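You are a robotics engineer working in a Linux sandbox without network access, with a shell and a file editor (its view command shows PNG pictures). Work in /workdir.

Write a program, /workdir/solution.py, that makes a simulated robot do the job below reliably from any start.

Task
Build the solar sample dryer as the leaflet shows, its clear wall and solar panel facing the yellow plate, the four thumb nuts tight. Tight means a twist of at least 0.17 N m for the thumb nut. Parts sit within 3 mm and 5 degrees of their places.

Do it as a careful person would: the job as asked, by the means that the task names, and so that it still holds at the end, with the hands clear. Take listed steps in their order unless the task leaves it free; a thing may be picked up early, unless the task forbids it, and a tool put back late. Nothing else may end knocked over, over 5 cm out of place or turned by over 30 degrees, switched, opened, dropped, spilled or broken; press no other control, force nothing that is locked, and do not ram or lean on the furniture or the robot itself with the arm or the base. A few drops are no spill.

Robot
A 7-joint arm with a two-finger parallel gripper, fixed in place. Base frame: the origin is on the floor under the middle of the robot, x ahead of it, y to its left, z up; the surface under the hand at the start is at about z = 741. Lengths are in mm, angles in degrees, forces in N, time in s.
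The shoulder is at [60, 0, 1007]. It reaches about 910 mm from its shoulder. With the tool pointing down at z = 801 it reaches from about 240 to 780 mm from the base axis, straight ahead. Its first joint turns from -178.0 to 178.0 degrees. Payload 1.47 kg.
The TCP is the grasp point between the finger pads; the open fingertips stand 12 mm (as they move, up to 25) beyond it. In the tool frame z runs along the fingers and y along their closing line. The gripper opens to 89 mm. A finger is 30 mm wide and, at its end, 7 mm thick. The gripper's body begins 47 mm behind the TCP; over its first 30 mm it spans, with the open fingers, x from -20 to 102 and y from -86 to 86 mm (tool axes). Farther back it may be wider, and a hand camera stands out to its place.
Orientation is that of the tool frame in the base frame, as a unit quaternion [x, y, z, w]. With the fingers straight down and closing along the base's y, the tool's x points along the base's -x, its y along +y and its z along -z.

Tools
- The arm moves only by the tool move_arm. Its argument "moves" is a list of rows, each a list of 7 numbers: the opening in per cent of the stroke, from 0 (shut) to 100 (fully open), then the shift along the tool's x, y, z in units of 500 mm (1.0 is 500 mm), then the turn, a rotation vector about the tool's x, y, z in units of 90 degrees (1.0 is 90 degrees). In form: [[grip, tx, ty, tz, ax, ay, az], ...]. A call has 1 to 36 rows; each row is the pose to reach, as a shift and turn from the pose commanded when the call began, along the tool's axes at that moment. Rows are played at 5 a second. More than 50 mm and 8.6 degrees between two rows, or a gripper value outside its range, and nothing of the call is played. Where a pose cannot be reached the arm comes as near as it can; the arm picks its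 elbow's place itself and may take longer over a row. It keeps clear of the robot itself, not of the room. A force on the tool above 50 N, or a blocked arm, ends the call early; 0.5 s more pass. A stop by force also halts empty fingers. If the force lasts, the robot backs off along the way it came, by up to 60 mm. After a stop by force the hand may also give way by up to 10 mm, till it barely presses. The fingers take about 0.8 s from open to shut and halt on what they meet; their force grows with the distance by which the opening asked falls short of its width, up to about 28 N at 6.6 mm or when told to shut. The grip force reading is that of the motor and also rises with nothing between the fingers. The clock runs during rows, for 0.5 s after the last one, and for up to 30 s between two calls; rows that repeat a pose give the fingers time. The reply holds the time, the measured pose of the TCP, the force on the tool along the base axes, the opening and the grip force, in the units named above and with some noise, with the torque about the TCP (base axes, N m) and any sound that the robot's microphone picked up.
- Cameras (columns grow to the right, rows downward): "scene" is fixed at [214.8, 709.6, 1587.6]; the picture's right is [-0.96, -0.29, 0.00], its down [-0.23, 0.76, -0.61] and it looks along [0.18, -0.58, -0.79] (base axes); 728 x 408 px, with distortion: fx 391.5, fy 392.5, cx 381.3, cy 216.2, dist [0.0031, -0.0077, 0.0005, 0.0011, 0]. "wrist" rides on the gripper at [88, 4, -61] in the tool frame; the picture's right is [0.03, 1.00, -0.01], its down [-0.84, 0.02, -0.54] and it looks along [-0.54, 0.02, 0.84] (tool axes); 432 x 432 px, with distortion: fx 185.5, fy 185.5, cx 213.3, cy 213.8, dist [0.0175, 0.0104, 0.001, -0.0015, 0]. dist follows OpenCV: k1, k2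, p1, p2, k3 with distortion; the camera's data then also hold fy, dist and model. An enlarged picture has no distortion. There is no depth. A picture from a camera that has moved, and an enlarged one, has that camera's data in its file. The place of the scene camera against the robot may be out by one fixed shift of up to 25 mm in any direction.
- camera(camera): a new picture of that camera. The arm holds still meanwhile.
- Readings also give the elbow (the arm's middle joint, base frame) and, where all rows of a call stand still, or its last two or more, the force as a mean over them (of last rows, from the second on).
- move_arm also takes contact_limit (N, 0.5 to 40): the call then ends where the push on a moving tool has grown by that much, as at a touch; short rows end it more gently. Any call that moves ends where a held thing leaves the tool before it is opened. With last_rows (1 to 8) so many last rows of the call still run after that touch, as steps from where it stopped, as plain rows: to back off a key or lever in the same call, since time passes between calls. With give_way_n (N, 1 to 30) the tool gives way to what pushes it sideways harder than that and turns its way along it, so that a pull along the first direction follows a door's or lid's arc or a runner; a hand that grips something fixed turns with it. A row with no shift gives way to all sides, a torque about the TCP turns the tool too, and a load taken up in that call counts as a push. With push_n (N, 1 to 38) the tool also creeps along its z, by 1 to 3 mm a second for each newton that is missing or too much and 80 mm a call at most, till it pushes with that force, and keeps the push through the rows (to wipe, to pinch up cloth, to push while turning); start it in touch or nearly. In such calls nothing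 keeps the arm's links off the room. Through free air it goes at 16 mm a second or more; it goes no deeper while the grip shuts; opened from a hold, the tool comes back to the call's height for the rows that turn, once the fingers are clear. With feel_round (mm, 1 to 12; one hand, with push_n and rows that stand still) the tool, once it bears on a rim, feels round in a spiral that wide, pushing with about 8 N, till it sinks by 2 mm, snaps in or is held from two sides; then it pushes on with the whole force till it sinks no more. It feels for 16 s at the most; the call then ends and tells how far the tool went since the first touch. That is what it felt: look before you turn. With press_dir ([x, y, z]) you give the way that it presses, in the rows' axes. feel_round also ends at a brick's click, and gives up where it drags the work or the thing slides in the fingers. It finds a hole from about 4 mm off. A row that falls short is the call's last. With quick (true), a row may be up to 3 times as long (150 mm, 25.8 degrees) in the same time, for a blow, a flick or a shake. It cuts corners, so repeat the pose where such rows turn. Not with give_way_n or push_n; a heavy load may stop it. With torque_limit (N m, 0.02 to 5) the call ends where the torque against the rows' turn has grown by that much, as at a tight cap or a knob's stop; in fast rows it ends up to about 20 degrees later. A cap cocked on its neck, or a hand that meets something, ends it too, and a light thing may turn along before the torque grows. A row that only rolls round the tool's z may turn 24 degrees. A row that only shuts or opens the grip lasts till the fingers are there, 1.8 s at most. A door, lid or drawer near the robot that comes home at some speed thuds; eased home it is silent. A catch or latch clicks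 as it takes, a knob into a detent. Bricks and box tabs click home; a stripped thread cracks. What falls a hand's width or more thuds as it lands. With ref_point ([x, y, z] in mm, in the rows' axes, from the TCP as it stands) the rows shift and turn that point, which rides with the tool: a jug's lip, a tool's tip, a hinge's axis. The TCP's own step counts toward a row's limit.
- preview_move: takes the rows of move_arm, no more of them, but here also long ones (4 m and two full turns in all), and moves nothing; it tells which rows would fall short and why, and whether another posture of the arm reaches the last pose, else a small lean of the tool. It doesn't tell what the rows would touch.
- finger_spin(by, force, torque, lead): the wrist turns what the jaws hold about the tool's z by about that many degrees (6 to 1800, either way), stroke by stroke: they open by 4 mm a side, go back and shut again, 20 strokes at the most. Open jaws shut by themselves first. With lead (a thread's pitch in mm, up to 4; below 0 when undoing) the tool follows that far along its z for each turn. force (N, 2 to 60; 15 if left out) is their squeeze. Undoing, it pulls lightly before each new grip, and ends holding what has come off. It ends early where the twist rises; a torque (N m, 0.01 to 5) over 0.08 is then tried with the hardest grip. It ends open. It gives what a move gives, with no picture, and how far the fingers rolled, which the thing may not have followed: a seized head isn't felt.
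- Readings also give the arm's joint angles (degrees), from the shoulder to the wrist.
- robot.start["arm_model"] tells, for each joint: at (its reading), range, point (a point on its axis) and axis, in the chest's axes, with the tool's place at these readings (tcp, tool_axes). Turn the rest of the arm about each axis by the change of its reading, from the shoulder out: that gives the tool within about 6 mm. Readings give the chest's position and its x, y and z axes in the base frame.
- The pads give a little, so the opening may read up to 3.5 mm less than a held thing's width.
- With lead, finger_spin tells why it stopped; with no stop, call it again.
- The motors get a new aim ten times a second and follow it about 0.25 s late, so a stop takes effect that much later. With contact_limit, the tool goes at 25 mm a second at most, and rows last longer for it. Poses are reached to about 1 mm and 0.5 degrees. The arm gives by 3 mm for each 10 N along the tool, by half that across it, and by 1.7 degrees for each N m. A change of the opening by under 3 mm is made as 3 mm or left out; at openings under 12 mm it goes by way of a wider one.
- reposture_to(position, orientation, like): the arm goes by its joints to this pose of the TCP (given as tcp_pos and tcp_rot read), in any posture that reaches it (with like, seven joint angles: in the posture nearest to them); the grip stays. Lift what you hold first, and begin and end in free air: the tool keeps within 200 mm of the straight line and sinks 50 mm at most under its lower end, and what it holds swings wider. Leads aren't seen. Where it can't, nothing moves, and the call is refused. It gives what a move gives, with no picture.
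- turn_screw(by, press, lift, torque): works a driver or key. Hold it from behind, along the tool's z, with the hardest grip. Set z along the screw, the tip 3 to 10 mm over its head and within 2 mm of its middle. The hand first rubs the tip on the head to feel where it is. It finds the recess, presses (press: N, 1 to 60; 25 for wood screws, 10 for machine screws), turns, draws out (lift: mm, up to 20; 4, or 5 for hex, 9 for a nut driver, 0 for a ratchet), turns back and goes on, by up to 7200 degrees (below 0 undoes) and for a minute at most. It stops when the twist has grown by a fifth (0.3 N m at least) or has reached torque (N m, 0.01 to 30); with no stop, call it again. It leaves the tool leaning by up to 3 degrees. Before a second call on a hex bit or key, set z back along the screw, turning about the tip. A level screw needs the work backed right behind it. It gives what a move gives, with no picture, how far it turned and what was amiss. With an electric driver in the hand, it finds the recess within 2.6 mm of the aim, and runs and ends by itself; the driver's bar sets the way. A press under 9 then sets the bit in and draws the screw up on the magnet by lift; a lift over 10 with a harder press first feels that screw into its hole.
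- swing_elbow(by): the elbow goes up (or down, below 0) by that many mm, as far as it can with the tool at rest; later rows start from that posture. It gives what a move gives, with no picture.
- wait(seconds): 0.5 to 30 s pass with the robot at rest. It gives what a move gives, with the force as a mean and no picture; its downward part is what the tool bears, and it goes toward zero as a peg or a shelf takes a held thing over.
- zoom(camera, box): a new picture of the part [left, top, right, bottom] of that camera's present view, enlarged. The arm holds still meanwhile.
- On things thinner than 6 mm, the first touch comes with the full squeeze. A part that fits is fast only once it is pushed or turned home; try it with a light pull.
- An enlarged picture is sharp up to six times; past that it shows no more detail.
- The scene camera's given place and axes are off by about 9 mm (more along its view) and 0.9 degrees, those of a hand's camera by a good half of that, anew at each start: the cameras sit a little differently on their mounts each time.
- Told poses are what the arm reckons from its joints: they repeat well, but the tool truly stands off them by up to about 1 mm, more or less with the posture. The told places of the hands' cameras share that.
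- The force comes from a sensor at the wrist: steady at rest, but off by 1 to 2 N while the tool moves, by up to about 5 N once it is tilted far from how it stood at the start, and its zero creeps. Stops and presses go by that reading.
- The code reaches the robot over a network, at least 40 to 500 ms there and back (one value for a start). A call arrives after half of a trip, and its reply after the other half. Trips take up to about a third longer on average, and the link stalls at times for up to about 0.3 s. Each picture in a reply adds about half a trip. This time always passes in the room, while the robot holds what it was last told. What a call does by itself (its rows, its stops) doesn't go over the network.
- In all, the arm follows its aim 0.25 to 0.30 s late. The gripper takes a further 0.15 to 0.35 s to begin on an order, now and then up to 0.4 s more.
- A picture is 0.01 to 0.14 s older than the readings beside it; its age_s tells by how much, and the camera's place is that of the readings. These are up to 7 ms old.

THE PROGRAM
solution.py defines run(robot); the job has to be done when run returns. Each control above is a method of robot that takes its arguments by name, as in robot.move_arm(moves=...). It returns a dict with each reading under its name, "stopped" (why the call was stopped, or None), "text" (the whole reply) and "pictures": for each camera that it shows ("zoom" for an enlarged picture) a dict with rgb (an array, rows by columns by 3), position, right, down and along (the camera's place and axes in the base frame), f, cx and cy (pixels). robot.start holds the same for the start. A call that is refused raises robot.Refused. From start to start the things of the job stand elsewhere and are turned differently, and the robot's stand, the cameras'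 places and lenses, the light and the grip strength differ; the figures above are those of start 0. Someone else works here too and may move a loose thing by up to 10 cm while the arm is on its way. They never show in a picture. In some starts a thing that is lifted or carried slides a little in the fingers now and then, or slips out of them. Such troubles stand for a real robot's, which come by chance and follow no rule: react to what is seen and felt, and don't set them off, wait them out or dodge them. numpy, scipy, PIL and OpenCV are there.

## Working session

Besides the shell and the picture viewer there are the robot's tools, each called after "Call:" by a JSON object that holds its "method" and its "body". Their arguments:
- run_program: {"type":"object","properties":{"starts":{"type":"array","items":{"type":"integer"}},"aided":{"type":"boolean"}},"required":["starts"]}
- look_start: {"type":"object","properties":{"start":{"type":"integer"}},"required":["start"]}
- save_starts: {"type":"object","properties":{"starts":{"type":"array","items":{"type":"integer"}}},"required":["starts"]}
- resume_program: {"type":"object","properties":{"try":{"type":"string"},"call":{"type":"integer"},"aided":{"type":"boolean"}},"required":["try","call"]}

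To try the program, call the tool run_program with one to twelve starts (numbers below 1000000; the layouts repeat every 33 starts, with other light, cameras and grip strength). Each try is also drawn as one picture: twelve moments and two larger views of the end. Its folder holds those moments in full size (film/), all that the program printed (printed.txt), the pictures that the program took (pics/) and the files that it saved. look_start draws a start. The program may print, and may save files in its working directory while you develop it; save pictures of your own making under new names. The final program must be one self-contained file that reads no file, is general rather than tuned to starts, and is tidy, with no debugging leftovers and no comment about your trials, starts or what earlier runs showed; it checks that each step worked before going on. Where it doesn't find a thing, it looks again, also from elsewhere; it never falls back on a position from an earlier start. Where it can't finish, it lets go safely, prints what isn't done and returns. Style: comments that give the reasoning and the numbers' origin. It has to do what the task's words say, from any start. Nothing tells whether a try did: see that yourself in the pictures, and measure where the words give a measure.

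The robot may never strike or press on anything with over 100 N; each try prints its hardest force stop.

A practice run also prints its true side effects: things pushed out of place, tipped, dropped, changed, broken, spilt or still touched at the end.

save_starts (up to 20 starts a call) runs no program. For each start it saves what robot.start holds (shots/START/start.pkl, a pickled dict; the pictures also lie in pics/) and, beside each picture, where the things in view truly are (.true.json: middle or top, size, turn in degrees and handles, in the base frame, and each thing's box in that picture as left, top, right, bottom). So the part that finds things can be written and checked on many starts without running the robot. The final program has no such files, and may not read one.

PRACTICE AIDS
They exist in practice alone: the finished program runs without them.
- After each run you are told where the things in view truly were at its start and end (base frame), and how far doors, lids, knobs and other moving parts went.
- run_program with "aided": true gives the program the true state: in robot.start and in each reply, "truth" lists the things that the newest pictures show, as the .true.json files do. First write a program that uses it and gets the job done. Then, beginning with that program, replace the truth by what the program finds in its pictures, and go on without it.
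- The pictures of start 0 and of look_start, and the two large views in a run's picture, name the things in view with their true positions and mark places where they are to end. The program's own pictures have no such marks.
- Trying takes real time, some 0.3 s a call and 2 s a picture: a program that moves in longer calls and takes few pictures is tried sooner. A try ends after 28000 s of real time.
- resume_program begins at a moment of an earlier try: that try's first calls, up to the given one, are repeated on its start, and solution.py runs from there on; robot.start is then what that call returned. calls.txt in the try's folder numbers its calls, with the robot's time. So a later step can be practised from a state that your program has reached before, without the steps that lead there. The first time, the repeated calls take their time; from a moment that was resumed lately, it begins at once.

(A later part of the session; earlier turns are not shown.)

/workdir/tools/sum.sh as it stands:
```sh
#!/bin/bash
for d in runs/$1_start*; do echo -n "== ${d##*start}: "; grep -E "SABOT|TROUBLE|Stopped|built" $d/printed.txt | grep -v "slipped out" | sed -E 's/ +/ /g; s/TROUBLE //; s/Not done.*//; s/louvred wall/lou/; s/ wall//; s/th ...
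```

Call:
{"method": "run_program", "body": {"starts": [221,222,229,254,255,257,265,267,269,271,274,276], "aided": true}}

```text
start 221: the program ran to its end; ended at 2680 s after 1066 calls; force stops 0; side effects: none; picture: runs/047_start221/film.png
truly, at the start (base frame, mm): dryer base middle [481.0, 166.0, 796.0], turned -111.0 degrees; grooved post middle [336.0, -29.0, 779.0], turned -66.0 degrees; grooved post middle [652.0, 114.0, 779.0], turned 116.0 degrees; grooved post middle [613.0, 9.0, 779.0], turned 92.0 degrees; grooved post middle [790.0, -8.0, 779.0], turned 94.0 degrees; louvred wall middle [474.0, 421.0, 780.0], turned -79.0 degrees; louvred wall middle [506.0, 428.0, 780.0], turned -79.0 degrees; clear wall middle [541.0, 435.0, 780.0], turned -79.0 degrees; black wall middle [575.0, 442.0, 780.0], turned -79.0 degrees; drying screen middle [338.0, 333.0, 752.0], turned -82.0 degrees; drying screen middle [448.0, 612.0, 752.0], turned -157.0 degrees; dryer roof middle [466.0, -114.0, 746.0], turned 128.0 degrees; dryer fan middle [778.0, -165.0, 747.0], turned 53.0 degrees; square mast middle [549.0, -247.0, 775.0], turned -79.0 degrees; solar panel middle [601.0, -316.0, 755.0], turned -171.0 degrees; thumb nut middle [593.0, 337.0, 740.0], turned -91.0 degrees
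truly, at the end (base frame, mm): dryer base middle [480.0, 165.0, 796.0], turned -110.0 degrees; grooved post middle [448.0, 265.0, 796.0], turned -19.0 degrees; grooved post middle [568.0, 222.0, 796.0], turned 71.0 degrees; grooved post middle [392.0, 108.0, 796.0], turned 70.0 degrees; louvred wall middle [509.0, 243.0, 798.0], turned 160.0 degrees; clear wall middle [420.0, 186.0, 798.0], turned -110.0 degrees; drying screen middle [481.0, 164.0, 773.0], turned -110.0 degrees; drying screen middle [481.0, 164.0, 810.0], turned -110.0 degrees; dryer roof middle [481.0, 165.0, 855.0], turned -110.0 degrees; dryer fan middle [481.0, 165.0, 862.0], turned 70.0 degrees; square mast middle [536.0, 145.0, 885.0], turned -110.0 degrees; solar panel middle [535.0, 146.0, 926.0], turned -110.0 degrees; thumb nut middle [568.0, 222.0, 855.0], turned -135.0 degrees; thumb nut middle [448.0, 265.0, 855.0], turned -50.0 degrees; thumb nut middle [511.0, 65.0, 855.0], turned 109.0 degrees; thumb nut middle [392.0, 109.0, 855.0], turned 92.0 degrees

start 222: the program ran to its end; ended at 2219 s after 909 calls; force stops 0; side effects: none; picture: runs/047_start222/film.png
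truly, at the start (base frame, mm): dryer base middle [497.0, 359.0, 794.0], turned -69.0 degrees; grooved post middle [662.0, 382.0, 778.0], turned -160.0 degrees; grooved post middle [406.0, 264.0, 778.0], turned -49.0 degrees; grooved post middle [530.0, 205.0, 778.0], turned -101.0 degrees; grooved post middle [754.0, 182.0, 778.0], turned 170.0 degrees; louvred wall middle [358.0, 551.0, 778.0], turned -49.0 degrees; louvred wall middle [383.0, 573.0, 778.0], turned -49.0 degrees; clear wall middle [409.0, 596.0, 778.0], turned -49.0 degrees; black wall middle [435.0, 619.0, 778.0], turned -49.0 degrees; drying screen middle [230.0, 503.0, 750.0], turned 42.0 degrees; drying screen middle [190.0, 694.0, 750.0], turned 8.0 degrees; dryer roof middle [645.0, 97.0, 745.0], turned -56.0 degrees; dryer fan middle [763.0, -63.0, 746.0], turned 22.0 degrees; square mast middle [759.0, 11.0, 774.0], turned -49.0 degrees; solar panel middle [871.0, 168.0, 754.0], turned -163.0 degrees; thumb nut middle [614.0, 427.0, 739.0], turned 12.0 degrees
truly, at the end (base frame, mm): dryer base middle [497.0, 356.0, 794.0], turned -71.0 degrees; grooved post middle [583.0, 300.0, 794.0], turned -161.0 degrees; grooved post middle [465.0, 259.0, 794.0], turned -160.0 degrees; louvred wall middle [524.0, 280.0, 795.0], turned -161.0 degrees; drying screen middle [498.0, 357.0, 772.0], turned 110.0 degrees; drying screen middle [497.0, 356.0, 808.0], turned 109.0 degrees; dryer roof middle [497.0, 356.0, 852.0], turned -71.0 degrees; dryer fan middle [497.0, 357.0, 859.0], turned 109.0 degrees; square mast middle [551.0, 376.0, 881.0], turned -71.0 degrees; solar panel middle [550.0, 376.0, 921.0], turned -71.0 degrees; thumb nut middle [583.0, 300.0, 852.0], turned -11.0 degrees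; thumb nut middle [529.0, 453.0, 852.0], turned -97.0 degrees; thumb nut middle [465.0, 258.0, 852.0], turned 122.0 degrees; thumb nut middle [412.0, 412.0, 852.0], turned 59.0 degrees

start 229: the program ran to its end; ended at 2195 s after 771 calls; force stops 0; side effects: none; picture: runs/047_start229/film.png
truly, at the start (base frame, mm): dryer base middle [526.0, 408.0, 806.0], turned -56.0 degrees; grooved post middle [668.0, 157.0, 789.0], turned -180.0 degrees; grooved post middle [584.0, -116.0, 789.0], turned 122.0 degrees; grooved post middle [657.0, 212.0, 789.0], turned -60.0 degrees; grooved post middle [795.0, 91.0, 789.0], turned 19.0 degrees; louvred wall middle [338.0, 534.0, 790.0], turned -57.0 degrees; louvred wall middle [369.0, 553.0, 790.0], turned -57.0 degrees; clear wall middle [399.0, 573.0, 790.0], turned -57.0 degrees; black wall middle [429.0, 592.0, 790.0], turned -57.0 degrees; drying screen middle [305.0, 368.0, 761.0], turned 1.0 degrees; drying screen middle [150.0, 539.0, 761.0], turned -56.0 degrees; dryer roof middle [487.0, 12.0, 755.0], turned 118.0 degrees; dryer fan middle [670.0, 287.0, 756.0], turned -28.0 degrees; square mast middle [665.0, -35.0, 785.0], turned -68.0 degrees; solar panel middle [794.0, -33.0, 764.0], turned 172.0 degrees; thumb nut middle [368.0, 248.0, 749.0], turned 140.0 degrees
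truly, at the end (base frame, mm): dryer base middle [525.0, 408.0, 806.0], turned -56.0 degrees; grooved post middle [519.0, 301.0, 806.0], turned 125.0 degrees; grooved post middle [627.0, 374.0, 806.0], turned -56.0 degrees; grooved post middle [424.0, 442.0, 806.0], turned 34.0 degrees; louvred wall middle [573.0, 338.0, 808.0], turned -146.0 degrees; clear wall middle [471.0, 372.0, 808.0], turned -56.0 degrees; drying screen middle [526.0, 408.0, 783.0], turned -56.0 degrees; drying screen middle [525.0, 408.0, 821.0], turned -56.0 degrees; dryer roof middle [526.0, 409.0, 867.0], turned -56.0 degrees; dryer fan middle [526.0, 409.0, 873.0], turned 34.0 degrees; square mast middle [575.0, 442.0, 897.0], turned -56.0 degrees; solar panel middle [574.0, 442.0, 939.0], turned -56.0 degrees; thumb nut middle [531.0, 514.0, 867.0], turned -9.0 degrees; thumb nut middle [424.0, 441.0, 867.0], turned 65.0 degrees; thumb nut middle [627.0, 374.0, 867.0], turned -157.0 degrees; thumb nut middle [519.0, 301.0, 867.0], turned 139.0 degrees

start 254: the program ran to its end; ended at 2077 s after 709 calls; force stops 0; side effects: none; picture: runs/047_start254/film.png
truly, at the start (base frame, mm): dryer base middle [481.0, 166.0, 796.0], turned -111.0 degrees; grooved post middle [336.0, -29.0, 779.0], turned -66.0 degrees; grooved post middle [652.0, 114.0, 779.0], turned 116.0 degrees; grooved post middle [613.0, 9.0, 779.0], turned 92.0 degrees; grooved post middle [790.0, -8.0, 779.0], turned 94.0 degrees; louvred wall middle [474.0, 421.0, 780.0], turned -79.0 degrees; louvred wall middle [506.0, 428.0, 780.0], turned -79.0 degrees; clear wall middle [541.0, 435.0, 780.0], turned -79.0 degrees; black wall middle [575.0, 442.0, 780.0], turned -79.0 degrees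; drying screen middle [338.0, 333.0, 752.0], turned -82.0 degrees; drying screen middle [448.0, 612.0, 752.0], turned -157.0 degrees; dryer roof middle [466.0, -114.0, 746.0], turned 128.0 degrees; dryer fan middle [778.0, -165.0, 747.0], turned 53.0 degrees; square mast middle [549.0, -247.0, 775.0], turned -79.0 degrees; solar panel middle [601.0, -316.0, 755.0], turned -171.0 degrees; thumb nut middle [593.0, 337.0, 740.0], turned -91.0 degrees
truly, at the end (base frame, mm): dryer base middle [480.0, 166.0, 796.0], turned -111.0 degrees; grooved post middle [450.0, 267.0, 796.0], turned -21.0 degrees; grooved post middle [569.0, 222.0, 796.0], turned 68.0 degrees; grooved post middle [391.0, 112.0, 796.0], turned 69.0 degrees; louvred wall middle [509.0, 245.0, 798.0], turned 159.0 degrees; clear wall middle [420.0, 190.0, 798.0], turned -111.0 degrees; drying screen middle [480.0, 167.0, 773.0], turned -111.0 degrees; drying screen middle [480.0, 166.0, 810.0], turned -111.0 degrees; dryer roof middle [480.0, 167.0, 855.0], turned -111.0 degrees; dryer fan middle [480.0, 168.0, 862.0], turned 69.0 degrees; square mast middle [535.0, 147.0, 885.0], turned -111.0 degrees; solar panel middle [534.0, 148.0, 926.0], turned -111.0 degrees; thumb nut middle [569.0, 221.0, 855.0], turned 144.0 degrees; thumb nut middle [450.0, 267.0, 855.0], turned -50.0 degrees; thumb nut middle [510.0, 66.0, 855.0], turned -169.0 degrees; thumb nut middle [391.0, 111.0, 855.0], turned 88.0 degrees

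start 255: the program ran to its end; ended at 1581 s after 615 calls; force stops 0; side effects: none; picture: runs/047_start255/film.png
truly, at the start (base frame, mm): dryer base middle [497.0, 359.0, 794.0], turned -69.0 degrees; grooved post middle [662.0, 382.0, 778.0], turned -160.0 degrees; grooved post middle [406.0, 264.0, 778.0], turned -49.0 degrees; grooved post middle [530.0, 205.0, 778.0], turned -101.0 degrees; grooved post middle [754.0, 182.0, 778.0], turned 170.0 degrees; louvred wall middle [358.0, 551.0, 778.0], turned -49.0 degrees; louvred wall middle [383.0, 573.0, 778.0], turned -49.0 degrees; clear wall middle [409.0, 596.0, 778.0], turned -49.0 degrees; black wall middle [435.0, 619.0, 778.0], turned -49.0 degrees; drying screen middle [230.0, 503.0, 750.0], turned 42.0 degrees; drying screen middle [190.0, 694.0, 750.0], turned 8.0 degrees; dryer roof middle [645.0, 97.0, 745.0], turned -56.0 degrees; dryer fan middle [763.0, -63.0, 746.0], turned 22.0 degrees; square mast middle [759.0, 11.0, 774.0], turned -49.0 degrees; solar panel middle [871.0, 168.0, 754.0], turned -163.0 degrees; thumb nut middle [614.0, 427.0, 739.0], turned 12.0 degrees
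truly, at the end (base frame, mm): dryer base middle [497.0, 359.0, 794.0], turned -69.0 degrees; grooved post middle [584.0, 306.0, 794.0], turned -159.0 degrees; grooved post middle [468.0, 261.0, 794.0], turned -157.0 degrees; louvred wall middle [527.0, 284.0, 795.0], turned -159.0 degrees; drying screen middle [497.0, 359.0, 808.0], turned 111.0 degrees; dryer roof middle [497.0, 360.0, 852.0], turned -69.0 degrees; dryer fan middle [497.0, 360.0, 859.0], turned 21.0 degrees; square mast middle [550.0, 380.0, 881.0], turned -69.0 degrees; solar panel middle [549.0, 380.0, 921.0], turned -69.0 degrees; thumb nut middle [584.0, 306.0, 852.0], turned -57.0 degrees; thumb nut middle [526.0, 458.0, 852.0], turned -72.0 degrees; thumb nut middle [468.0, 261.0, 852.0], turned 107.0 degrees; thumb nut middle [410.0, 413.0, 852.0], turned 46.0 degrees

start 257: the program ran to its end; ended at 1989 s after 702 calls; force stops 0; side effects: none; picture: runs/047_start257/film.png
truly, at the start (base frame, mm): dryer base middle [432.0, 253.0, 810.0], turned -38.0 degrees; grooved post middle [641.0, 77.0, 794.0], turned 38.0 degrees; grooved post middle [502.0, 423.0, 794.0], turned -109.0 degrees; grooved post middle [677.0, 304.0, 794.0], turned -150.0 degrees; grooved post middle [748.0, 82.0, 794.0], turned 138.0 degrees; louvred wall middle [293.0, 471.0, 795.0], turned -44.0 degrees; louvred wall middle [316.0, 496.0, 795.0], turned -44.0 degrees; clear wall middle [340.0, 520.0, 795.0], turned -44.0 degrees; black wall middle [363.0, 545.0, 795.0], turned -44.0 degrees; drying screen middle [256.0, 374.0, 767.0], turned -68.0 degrees; drying screen middle [3.0, 578.0, 767.0], turned -79.0 degrees; dryer roof middle [559.0, 10.0, 762.0], turned -44.0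 degrees; dryer fan middle [688.0, -51.0, 763.0], turned -47.0 degrees; square mast middle [748.0, -13.0, 790.0], turned -36.0 degrees; solar panel middle [782.0, -75.0, 771.0], turned 34.0 degrees; thumb nut middle [298.0, 191.0, 756.0], turned -75.0 degrees
truly, at the end (base frame, mm): dryer base middle [432.0, 253.0, 810.0], turned -38.0 degrees; grooved post middle [331.0, 254.0, 810.0], turned 53.0 degrees; grooved post middle [532.0, 252.0, 810.0], turned -128.0 degrees; grooved post middle [457.0, 155.0, 810.0], turned 142.0 degrees; louvred wall middle [494.0, 203.0, 812.0], turned -128.0 degrees; clear wall middle [394.0, 204.0, 812.0], turned 142.0 degrees; drying screen middle [432.0, 253.0, 788.0], turned -38.0 degrees; drying screen middle [431.0, 253.0, 824.0], turned 142.0 degrees; dryer roof middle [432.0, 253.0, 867.0], turned -38.0 degrees; dryer fan middle [431.0, 253.0, 874.0], turned -38.0 degrees; square mast middle [466.0, 297.0, 896.0], turned 53.0 degrees; solar panel middle [466.0, 296.0, 936.0], turned -37.0 degrees; thumb nut middle [406.0, 351.0, 867.0], turned -98.0 degrees; thumb nut middle [330.0, 254.0, 867.0], turned -10.0 degrees; thumb nut middle [457.0, 155.0, 867.0], turned 135.0 degrees; thumb nut middle [533.0, 252.0, 867.0], turned 50.0 degrees

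start 265: the program ran to its end; ended at 2153 s after 770 calls; force stops 0; side effects: none; picture: runs/047_start265/film.png
truly, at the start (base frame, mm): dryer base middle [493.0, 299.0, 802.0], turned -45.0 degrees; grooved post middle [380.0, 151.0, 786.0], turned 140.0 degrees; grooved post middle [463.0, 106.0, 786.0], turned -150.0 degrees; grooved post middle [619.0, 199.0, 786.0], turned 27.0 degrees; grooved post middle [420.0, 77.0, 786.0], turned -44.0 degrees; louvred wall middle [354.0, 460.0, 787.0], turned -47.0 degrees; louvred wall middle [379.0, 483.0, 787.0], turned -47.0 degrees; clear wall middle [403.0, 506.0, 787.0], turned -47.0 degrees; black wall middle [428.0, 530.0, 787.0], turned -47.0 degrees; drying screen middle [247.0, 341.0, 759.0], turned -35.0 degrees; drying screen middle [122.0, 504.0, 759.0], turned -136.0 degrees; dryer roof middle [592.0, 1.0, 754.0], turned 138.0 degrees; dryer fan middle [773.0, 186.0, 755.0], turned 40.0 degrees; square mast middle [772.0, -67.0, 782.0], turned -47.0 degrees; solar panel middle [780.0, 72.0, 763.0], turned -92.0 degrees; thumb nut middle [351.0, 380.0, 748.0], turned -112.0 degrees
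truly, at the end (base frame, mm):

start 267: the program ran to its end; ended at 1810 s after 650 calls; force stops 0; side effects: none; picture: runs/047_start267/film.png
truly, at the start (base frame, mm): dryer base middle [421.0, 416.0, 806.0], turned -38.0 degrees; grooved post middle [749.0, 273.0, 791.0], turned 157.0 degrees; grooved post middle [367.0, 181.0, 791.0], turned 90.0 degrees; grooved post middle [601.0, 394.0, 791.0], turned -67.0 degrees; grooved post middle [537.0, 471.0, 791.0], turned -75.0 degrees; louvred wall middle [283.0, 581.0, 791.0], turned -46.0 degrees; louvred wall middle [307.0, 604.0, 791.0], turned -46.0 degrees; clear wall middle [356.0, 650.0, 791.0], turned -46.0 degrees; black wall middle [332.0, 627.0, 791.0], turned -46.0 degrees; drying screen middle [235.0, 365.0, 764.0], turned -45.0 degrees; drying screen middle [92.0, 574.0, 764.0], turned 109.0 degrees; dryer roof middle [569.0, 155.0, 758.0], turned -47.0 degrees; dryer fan middle [637.0, 24.0, 759.0], turned 40.0 degrees; square mast middle [704.0, 56.0, 787.0], turned -46.0 degrees; solar panel middle [827.0, 64.0, 767.0], turned -135.0 degrees; thumb nut middle [441.0, 224.0, 753.0], turned 140.0 degrees
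truly, at the end (base frame, mm): dryer base middle [421.0, 416.0, 806.0], turned -38.0 degrees; grooved post middle [447.0, 320.0, 806.0], turned 142.0 degrees; grooved post middle [321.0, 417.0, 806.0], turned 143.0 degrees; grooved post middle [521.0, 416.0, 806.0], turned -38.0 degrees; louvred wall middle [484.0, 368.0, 808.0], turned -128.0 degrees; clear wall middle [383.0, 369.0, 808.0], turned -38.0 degrees; drying screen middle [421.0, 417.0, 785.0], turned -38.0 degrees; drying screen middle [421.0, 417.0, 820.0], turned -38.0 degrees; dryer roof middle [422.0, 416.0, 863.0], turned -38.0 degrees; dryer fan middle [422.0, 416.0, 869.0], turned 53.0 degrees; square mast middle [456.0, 461.0, 891.0], turned -38.0 degrees; solar panel middle [455.0, 460.0, 931.0], turned -38.0 degrees; thumb nut middle [447.0, 319.0, 863.0], turned -35.0 degrees; thumb nut middle [395.0, 512.0, 863.0], turned 64.0 degrees; thumb nut middle [321.0, 416.0, 863.0], turned 51.0 degrees; thumb nut middle [521.0, 415.0, 863.0], turned 88.0 degrees

start 269: the program ran to its end; ended at 2055 s after 753 calls; force stops 0; side effects: none; picture: runs/047_start269/film.png
truly, at the start (base frame, mm): dryer base middle [376.0, 337.0, 805.0], turned -40.0 degrees; grooved post middle [423.0, 484.0, 790.0], turned -157.0 degrees; grooved post middle [293.0, 226.0, 790.0], turned 93.0 degrees; grooved post middle [222.0, 438.0, 790.0], turned -21.0 degrees; grooved post middle [680.0, 118.0, 790.0], turned 33.0 degrees; louvred wall middle [209.0, 521.0, 790.0], turned -40.0 degrees; louvred wall middle [231.0, 547.0, 790.0], turned -40.0 degrees; clear wall middle [252.0, 572.0, 790.0], turned -40.0 degrees; black wall middle [274.0, 597.0, 790.0], turned -40.0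 degrees; drying screen middle [157.0, 351.0, 763.0], turned -50.0 degrees; drying screen middle [-12.0, 505.0, 763.0], turned 171.0 degrees; dryer roof middle [566.0, 200.0, 758.0], turned -33.0 degrees; dryer fan middle [311.0, 175.0, 759.0], turned 88.0 degrees; square mast middle [682.0, 44.0, 786.0], turned -40.0 degrees; solar panel middle [742.0, 259.0, 767.0], turned 153.0 degrees; thumb nut middle [213.0, 244.0, 752.0], turned -45.0 degrees
truly, at the end (base frame, mm): dryer base middle [375.0, 337.0, 805.0], turned -39.0 degrees; grooved post middle [474.0, 333.0, 805.0], turned -129.0 degrees; grooved post middle [276.0, 340.0, 805.0], turned 141.0 degrees; grooved post middle [398.0, 240.0, 805.0], turned 51.0 degrees; louvred wall middle [436.0, 287.0, 807.0], turned -129.0 degrees; clear wall middle [337.0, 290.0, 807.0], turned 141.0 degrees; drying screen middle [376.0, 337.0, 784.0], turned -39.0 degrees; drying screen middle [375.0, 336.0, 819.0], turned -39.0 degrees; dryer roof middle [375.0, 337.0, 861.0], turned -39.0 degrees; dryer fan middle [375.0, 336.0, 868.0], turned -129.0 degrees; square mast middle [410.0, 380.0, 889.0], turned 50.0 degrees; solar panel middle [410.0, 379.0, 928.0], turned -40.0 degrees; thumb nut middle [276.0, 340.0, 861.0], turned -74.0 degrees; thumb nut middle [397.0, 240.0, 861.0], turned 148.0 degrees; thumb nut middle [352.0, 433.0, 861.0], turned -71.0 degrees; thumb nut middle [474.0, 333.0, 861.0], turned 87.0 degrees

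start 271: the program ran to its end; ended at 2327 s after 857 calls; force stops 0; side effects: none; picture: runs/047_start271/film.png
truly, at the start (base frame, mm): dryer base middle [551.0, 398.0, 806.0], turned -116.0 degrees; grooved post middle [428.0, 185.0, 790.0], turned 53.0 degrees; grooved post middle [693.0, -10.0, 790.0], turned -128.0 degrees; grooved post middle [709.0, 285.0, 790.0], turned 57.0 degrees; grooved post middle [871.0, 11.0, 790.0], turned 32.0 degrees; louvred wall middle [316.0, 569.0, 790.0], turned -44.0 degrees; louvred wall middle [340.0, 594.0, 790.0], turned -44.0 degrees; clear wall middle [363.0, 618.0, 790.0], turned -44.0 degrees; black wall middle [387.0, 642.0, 790.0], turned -44.0 degrees; drying screen middle [213.0, 494.0, 763.0], turned 106.0 degrees; drying screen middle [186.0, 717.0, 763.0], turned 80.0 degrees; dryer roof middle [594.0, 126.0, 757.0], turned -59.0 degrees; dryer fan middle [734.0, 183.0, 758.0], turned 151.0 degrees; square mast middle [755.0, 60.0, 786.0], turned -44.0 degrees; solar panel middle [880.0, 199.0, 766.0], turned -116.0 degrees; thumb nut middle [396.0, 425.0, 752.0], turned -113.0 degrees
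truly, at the end (base frame, mm): dryer base middle [551.0, 397.0, 806.0], turned -116.0 degrees; grooved post middle [532.0, 496.0, 806.0], turned -26.0 degrees; grooved post middle [461.0, 352.0, 806.0], turned 63.0 degrees; clear wall middle [497.0, 424.0, 807.0], turned -116.0 degrees; drying screen middle [552.0, 398.0, 784.0], turned 64.0 degrees; drying screen middle [553.0, 397.0, 820.0], turned 64.0 degrees; dryer roof middle [552.0, 397.0, 863.0], turned -116.0 degrees; dryer fan middle [552.0, 397.0, 870.0], turned -116.0 degrees; square mast middle [603.0, 372.0, 892.0], turned -26.0 degrees; solar panel middle [602.0, 372.0, 932.0], turned -116.0 degrees; thumb nut middle [642.0, 442.0, 863.0], turned -138.0 degrees; thumb nut middle [571.0, 298.0, 863.0], turned 53.0 degrees; thumb nut middle [460.0, 352.0, 863.0], turned 76.0 degrees; thumb nut middle [532.0, 496.0, 863.0], turned 39.0 degrees

start 274: the program ran to its end; ended at 2838 s after 1142 calls; force stops 0; side effects: none; picture: runs/047_start274/film.png
truly, at the start (base frame, mm): dryer base middle [528.0, -204.0, 791.0], turned 173.0 degrees; grooved post middle [354.0, -190.0, 775.0], turned -61.0 degrees; grooved post middle [575.0, -344.0, 775.0], turned 84.0 degrees; grooved post middle [678.0, -376.0, 775.0], turned -86.0 degrees; grooved post middle [308.0, -297.0, 775.0], turned 99.0 degrees; louvred wall middle [510.0, 92.0, 776.0], turned -90.0 degrees; louvred wall middle [543.0, 92.0, 776.0], turned -90.0 degrees; clear wall middle [610.0, 92.0, 776.0], turned -90.0 degrees; black wall middle [576.0, 92.0, 776.0], turned -90.0 degrees; drying screen middle [331.0, 69.0, 749.0], turned 98.0 degrees; drying screen middle [383.0, 324.0, 749.0], turned 23.0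 degrees; dryer roof middle [406.0, -404.0, 743.0], turned 68.0 degrees; dryer fan middle [573.0, -496.0, 744.0], turned 117.0 degrees; square mast middle [453.0, -578.0, 772.0], turned -90.0 degrees; solar panel middle [390.0, -640.0, 752.0], turned 9.0 degrees; thumb nut middle [320.0, -153.0, 738.0], turned 90.0 degrees
truly, at the end (base frame, mm): dryer base middle [527.0, -204.0, 791.0], turned 173.0 degrees; grooved post middle [442.0, -253.0, 791.0], turned -8.0 degrees; grooved post middle [598.0, -274.0, 791.0], turned -98.0 degrees; grooved post middle [457.0, -134.0, 791.0], turned 173.0 degrees; louvred wall middle [449.0, -194.0, 793.0], turned 83.0 degrees; louvred wall middle [606.0, -214.0, 793.0], turned 83.0 degrees; black wall middle [521.0, -264.0, 793.0], turned 173.0 degrees; drying screen middle [527.0, -204.0, 805.0], turned -8.0 degrees; dryer roof middle [527.0, -204.0, 847.0], turned 173.0 degrees; dryer fan middle [528.0, -204.0, 854.0], turned 172.0 degrees; square mast middle [521.0, -260.0, 876.0], turned -7.0 degrees; solar panel middle [494.0, -426.0, 749.0], turned -63.0 degrees; thumb nut middle [441.0, -254.0, 847.0], turned -127.0 degrees; thumb nut middle [598.0, -274.0, 847.0], turned 102.0 degrees; thumb nut middle [457.0, -134.0, 847.0], turned -174.0 degrees; thumb nut middle [613.0, -154.0, 847.0], turned -124.0 degrees

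start 276: the program ran to its end; ended at 1068 s after 595 calls; force stops 0; side effects: sd nut0 on the floor; picture: runs/047_start276/film.png
truly, at the start (base frame, mm): dryer base middle [471.0, 56.0, 794.0], turned -157.0 degrees; grooved post middle [611.0, -235.0, 778.0], turned 46.0 degrees; grooved post middle [750.0, -294.0, 778.0], turned 10.0 degrees; grooved post middle [667.0, -121.0, 778.0], turned -157.0 degrees; grooved post middle [574.0, -21.0, 778.0], turned -152.0 degrees; louvred wall middle [438.0, 315.0, 779.0], turned -76.0 degrees; louvred wall middle [471.0, 324.0, 779.0], turned -76.0 degrees; clear wall middle [504.0, 332.0, 779.0], turned -76.0 degrees; black wall middle [537.0, 341.0, 779.0], turned -76.0 degrees; drying screen middle [335.0, 258.0, 752.0], turned 103.0 degrees; drying screen middle [380.0, 507.0, 752.0], turned -30.0 degrees; dryer roof middle [464.0, -191.0, 746.0], turned -81.0 degrees; dryer fan middle [598.0, -140.0, 747.0], turned 65.0 degrees; square mast middle [550.0, -348.0, 775.0], turned -76.0 degrees; solar panel middle [704.0, -197.0, 755.0], turned 86.0 degrees; thumb nut middle [339.0, -46.0, 740.0], turned 113.0 degrees
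truly, at the end (base frame, mm): dryer base middle [471.0, 56.0, 794.0], turned -157.0 degrees; grooved post middle [520.0, 143.0, 794.0], turned 113.0 degrees; grooved post middle [374.0, 80.0, 794.0], turned -157.0 degrees; clear wall middle [447.0, 112.0, 796.0], turned 23.0 degrees; black wall middle [496.0, 0.0, 796.0], turned -157.0 degrees; drying screen middle [472.0, 56.0, 772.0], turned 23.0 degrees; drying screen middle [471.0, 56.0, 808.0], turned 23.0 degrees; dryer roof middle [471.0, 56.0, 851.0], turned -157.0 degrees; dryer fan middle [598.0, -140.0, 747.0], turned 65.0 degrees; square mast middle [550.0, -348.0, 775.0], turned -76.0 degrees; solar panel middle [704.0, -197.0, 755.0], turned 86.0 degrees; thumb nut middle [330.0, -153.0, 740.0], turned -62.0 degrees; thumb nut middle [656.0, 82.0, 740.0], turned 161.0 degrees; thumb nut middle [245.0, 132.0, 740.0], turned -113.0 degrees
```

```bash
cd /workdir && sh tools/sum.sh 047 2>&1 | cut -c1-220 | head -150
```

```text
== 221:  280.9 DROP twisted post; 909.0 DROP nut 50 52;1016.0 nut lies another way round;1982.3 DROP nut 37 95;2334.2 DROP fan 23 133;2502.9 DROP mast 63 93;The dryer is built and its four nuts are tight.;
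== 222:  303.8 DROP twisted post; 802.5 DROP nut 1 36; 890.0 fingers met something;1837.1 DROP fan 17 134;1869.9 fan lies another way round;1985.1 DROP panel 100 110;2136.6 panel is caught;The dryer is built and its four
== 229:  280.5 DROP twisted post;1375.1 DROP nut 0 73;1653.1 DROP nut 40 59;The dryer is built and its four nuts are tight.;
== 254:  242.4 DROP twisted post; 796.5 DROP nut 29 56;1075.8 nut is not where it was seen;1578.4 DROP nut 5 96;The dryer is built and its four nuts are tight.;
== 255: The dryer is built and its four nuts are tight.;
== 257:  243.4 DROP twisted post; 699.4 DROP nut 9 47;1873.7 DROP mast 41 112;The dryer is built and its four nuts are tight.;
== 265:  384.9 DROP twisted post;1061.2 DROP nut 46 48;1631.7 nut can't be got at;1676.0 nut can't be got at;1716.7 nut can't be got at;1757.0 nut can't be got at;1797.3 nut can't be got at;1837.9 nut can't be got at;187
== 267: 1118.8 DROP nut 49 58;The dryer is built and its four nuts are tight.;
== 269:  287.2 DROP twisted post;1409.7 DROP nut 1 60;1788.8 DROP fan 3 66;1931.8 DROP panel 91 125;The dryer is built and its four nuts are tight.;
== 271:  379.5 DROP twisted post;1631.9 DROP nut 23 46;2146.1 DROP panel 24 86;The dryer is built and its four nuts are tight.;
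== 274:  259.8 DROP twisted post; 684.4 roof is not where it was seen; 772.0 DROP nut 18 45;1334.2 DROP nut 71 83;2142.2 panel is not where it was seen;2276.2 panel lies another way round;2312.5 DROP panel 91 116;2397.0 
== 276:  729.3 roof is not where it was seen; 820.1 DROP nut 43 52;Stopped, as nut was not found. ;
```

```bash
cd /workdir && tail -40 runs/047_start265/printed.txt | cut -c1-220; echo ------; tail -40 runs/047_start274/printed.txt | cut -c1-220
```

```text
1919.4 found nut [(array([493., 439., 749.]), 166, array([0.59, 4.99]))]
1919.4 plan nut [(1, 90, np.float64(6.7), array([ 44., 633., 768., -48.,  -9.,  98.])), (132, 90, np.float64(3.4), array([ 15., 569., 777.,  25.,  25., -45.])), (132, 76, np.float64(2.0), array([ 15., 583., 770.,  34.,  
1919.4 plan nut [(3, 64, np.float64(9.5), array([ 45., 647., 767., -48.,  -9.,  99.])), (132, 64, np.float64(1.9), array([ 15., 572., 775.,  25.,  25., -45.])), (132, 76, np.float64(2.0), array([ 15., 583., 770.,  34.,  
1919.4 TROUBLE the nut can't be got at
Trying again, as the nut can't be got at.
1959.5 keep 14 round
1959.5 found nut [(array([492., 439., 748.]), 168, array([0.62, 4.5 ]))]
1959.5 plan nut [(5, 102, np.float64(5.1), array([  46.,  651.,  772.,  -34.,   -2., -107.])), (70, 102, np.float64(5.3), array([ 75., 496., 773., -53., -14., 105.])), (70, 35, np.float64(3.2), array([ 70., 486., 769.,  
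1959.5 plan nut [(6, 102, np.float64(6.1), array([  48.,  652.,  772.,  -34.,   -3., -105.])), (70, 102, np.float64(5.3), array([ 75., 496., 773., -53., -14., 105.])), (70, 35, np.float64(3.2), array([ 70., 486., 769.,  
1959.5 plan nut [(3, 88, np.float64(7.9), array([ 45., 641., 771., -44.,   2.,  71.])), (70, 88, np.float64(5.3), array([ 75., 495., 774., -44., -11., -75.])), (70, 35, np.float64(3.2), array([ 70., 486., 769.,  44.,   8
1959.5 TROUBLE the nut can't be got at
Trying again, as the nut can't be got at.
1999.7 keep 15 round
1999.7 found nut [(array([492., 439., 749.]), 161, array([0.57, 4.12]))]
1999.7 plan nut [(5, 102, np.float64(4.3), array([  46.,  654.,  775.,  -28.,   -5., -114.])), (69, 102, np.float64(5.3), array([ 75., 496., 773., -53., -14., 105.])), (69, 35, np.float64(3.2), array([ 70., 486., 769.,  
1999.7 plan nut [(4, 102, np.float64(6.2), array([  42.,  675.,  776.,  -17.,   10., -145.])), (69, 102, np.float64(5.3), array([ 75., 496., 773., -53., -14., 105.])), (69, 35, np.float64(3.2), array([ 70., 486., 769.,  
1999.7 TROUBLE the nut can't be got at
Trying again, as the nut can't be got at.
2040.5 keep 16 round
2040.5 found nut [(array([492., 440., 749.]), 164, array([0.58, 4.83]))]
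2040.5 plan nut [(5, 76, np.float64(3.6), array([  45.,  652.,  772.,  -24.,   -5., -103.])), (70, 76, np.float64(4.1), array([ 74., 495., 768., -53., -14., 104.])), (70, 35, np.float64(3.2), array([ 70., 486., 769.,  44
2040.5 plan nut [(6, 76, np.float64(3.7), array([  47.,  655.,  772.,  -24.,   -6., -102.])), (70, 76, np.float64(4.1), array([ 74., 495., 768., -53., -14., 104.])), (70, 35, np.float64(3.2), array([ 70., 486., 769.,  44
2040.5 plan nut [(3, 84, np.float64(6.3), array([ 44., 640., 771., -50.,   2.,  74.])), (77, 84, np.float64(2.8), array([ 70., 496., 775.,  26., -10.,  70.])), (77, 35, np.float64(3.2), array([ 74., 484., 769., -43.,  12
2040.5 TROUBLE the nut can't be got at
Trying again, as the nut can't be got at.
2080.8 keep 17 round
2080.8 found nut [(array([493., 439., 748.]), 171, array([0.64, 4.37]))]
2080.8 plan nut [(6, 102, np.float64(5.5), array([  46.,  649.,  772.,  -35.,    5., -114.])), (70, 102, np.float64(5.3), array([ 75., 496., 773., -53., -14., 105.])), (70, 35, np.float64(3.2), array([ 70., 486., 769.,  
2080.8 plan nut [(2, 88, np.float64(8.9), array([ 44., 636., 769., -48., -12.,  93.])), (70, 88, np.float64(5.3), array([ 75., 495., 774., -44., -11., -75.])), (70, 35, np.float64(3.2), array([ 70., 486., 769.,  44.,   8
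2080.8 plan nut [(4, 88, np.float64(10.3), array([ 45., 641., 771., -43.,  10.,  64.])), (70, 88, np.float64(5.3), array([ 75., 495., 774., -44., -11., -75.])), (70, 35, np.float64(3.2), array([ 70., 486., 769.,  44.,   
2080.8 TROUBLE the nut can't be got at
Trying again, as the nut can't be got at.
2121.2 keep 18 round
2121.2 found nut [(array([492., 440., 751.]), 165, array([0.58, 4.06]))]
2121.2 plan nut [(5, 90, np.float64(7.4), array([ 45., 641., 771., -45.,   2.,  69.])), (132, 90, np.float64(3.4), array([ 15., 569., 777.,  25.,  25., -45.])), (132, 76, np.float64(2.0), array([ 15., 583., 770.,  34.,  
2121.2 plan nut [(1, 90, np.float64(7.4), array([ 46., 650., 771., -45.,   1.,  71.])), (132, 90, np.float64(3.4), array([ 15., 569., 777.,  25.,  25., -45.])), (132, 76, np.float64(2.0), array([ 15., 583., 770.,  34.,  
2121.2 TROUBLE the nut can't be got at
Trying again, as the nut can't be got at.
Stopped, as DEV CAP. Not done: nut, fan, mast, panel.
                                                                                                                                                                                                                            
------
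2611.0 keep 15 round
2611.0 found panel [(array([ 510., -417.,  744.]), 160, array([0.87, 6.  ]))]
2611.0 plan panel [(0, 187, np.float64(3.2), array([-41., 621., 771., -33., -16., -64.])), (41, 187, np.float64(5.3), array([-47., 602., 777.,  61.,  14., -77.]))]
2635.3 look panel [ 0.4  0.3 -0.1 -0.   0.  -0. ] [0.9]
2640.9 look panel [ 0.  -0.1 -0.3 -0.  -0.   0. ] [0.89 0.88]
2646.3 width 17.6 17.63 [ 0.39 -0.66  0.17]
2655.2 hold [-0.4 -0.1 -0.3 -0.  -0.1  0. ] 0.75 0.75 [-0.4 -0.3 -0.1]
2658.4 down [ 1.4  1.2  0.1  0.  -0.1  0. ] [ 0.5 -0.3  1.5]
2663.4 reposture [-102.7   62.    49.5   94.2   25.5   51.2 -117.7]
2681.5 look panel [ 6.  -0.2  6.3 -0.1 -1.8  1.7] [0.13]
2681.5 TROUBLE the panel is not where it was seen
Trying again, as the panel is not where it was seen.
2692.9 keep 16 round
2692.9 found panel [(array([ 497., -426.,  750.]), 67, array([0.63, 6.  ]))]
2692.9 plan panel [(0, 130, np.float64(3.9), array([-44., 639., 763., -16.,  -5.,  17.])), (33, 130, np.float64(5.5), array([-30., 501., 931., -46.,  19., 158.]))]
2718.8 look panel [ 0.   0.5  0.4 -0.  -0.1  0. ] [0.75]
2724.3 look panel [ 0.1 -0.2  0.2  0.  -0.   0. ] [0.74 0.68]
2728.4 stopped stopped in row 1: the held thing left the tool; the commanded pose is now the measured one [2.8 0.2] [ 0.37 -0.39  1.5 ] 
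2729.5 width 6.4 47.7 [ 0.34 -0.67  1.07]
2731.3 TROUBLE the fingers did not shut squarely on the panel
Trying again, as the fingers did not shut squarely on the panel.
2739.1 true up [2.24 0.33]
2739.9 trued [0.4  0.35]
2745.8 keep 17 round
2745.8 found panel [(array([ 508., -420.,  744.]), 160, array([0.87, 6.  ]))]
2745.8 plan panel [(0, 187, np.float64(5.2), array([-42., 622., 771., -33., -16., -64.])), (42, 187, np.float64(5.3), array([-47., 602., 777.,  61.,  14., -77.]))]
2773.1 look panel [ 0.4  0.1 -0.3 -0.   0.  -0. ] [0.9]
2778.6 look panel [-0.1 -0.1 -0.3 -0.  -0.   0. ] [0.9  0.87]
2783.9 width 17.6 17.63 [ 0.05 -0.44  0.38]
2792.8 hold [-0.4 -0.1  0.  -0.2 -0.1  0.1] 0.78 0.78 [-0.4  0.  -0.1]
2796.2 down [ 0.   0.9  0.3 -0.3  0.2  0.1] [0.7 0.  0.9]
2801.0 reposture [-103.4   62.3   50.4   94.7   24.4   50.5 -116.8]
2820.7 look panel [ 0.5  4.  -2.   5.8 -0.3 -0.9] [0.36]
2825.0 look panel [-2.5  2.9 -0.7  1.9  3.4  5.3] [0.37 0.39]
2833.2 met [ 1.91 -0.06 -7.94  0.13  0.11  0.18] [ 0.1  0.  -0.1] stopped in row 1: the force on the tool changed by as much as was asked; the commanded pose now lies on the row's line, as far along as the tool got
2834.4 met [ 1.23  0.02 -6.89  0.01  0.11  0.17] [ 0.1 -0.2 -0.1] stopped in row 1: the force on the tool changed by as much as was asked; the commanded pose now lies on the row's line, as far along as the tool got
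2834.4 TROUBLE the fingers met something
Trying again, as the fingers met something.
Stopped, as DEV CAP. Not done: panel.
                                                                                                                                                                                                                            
```

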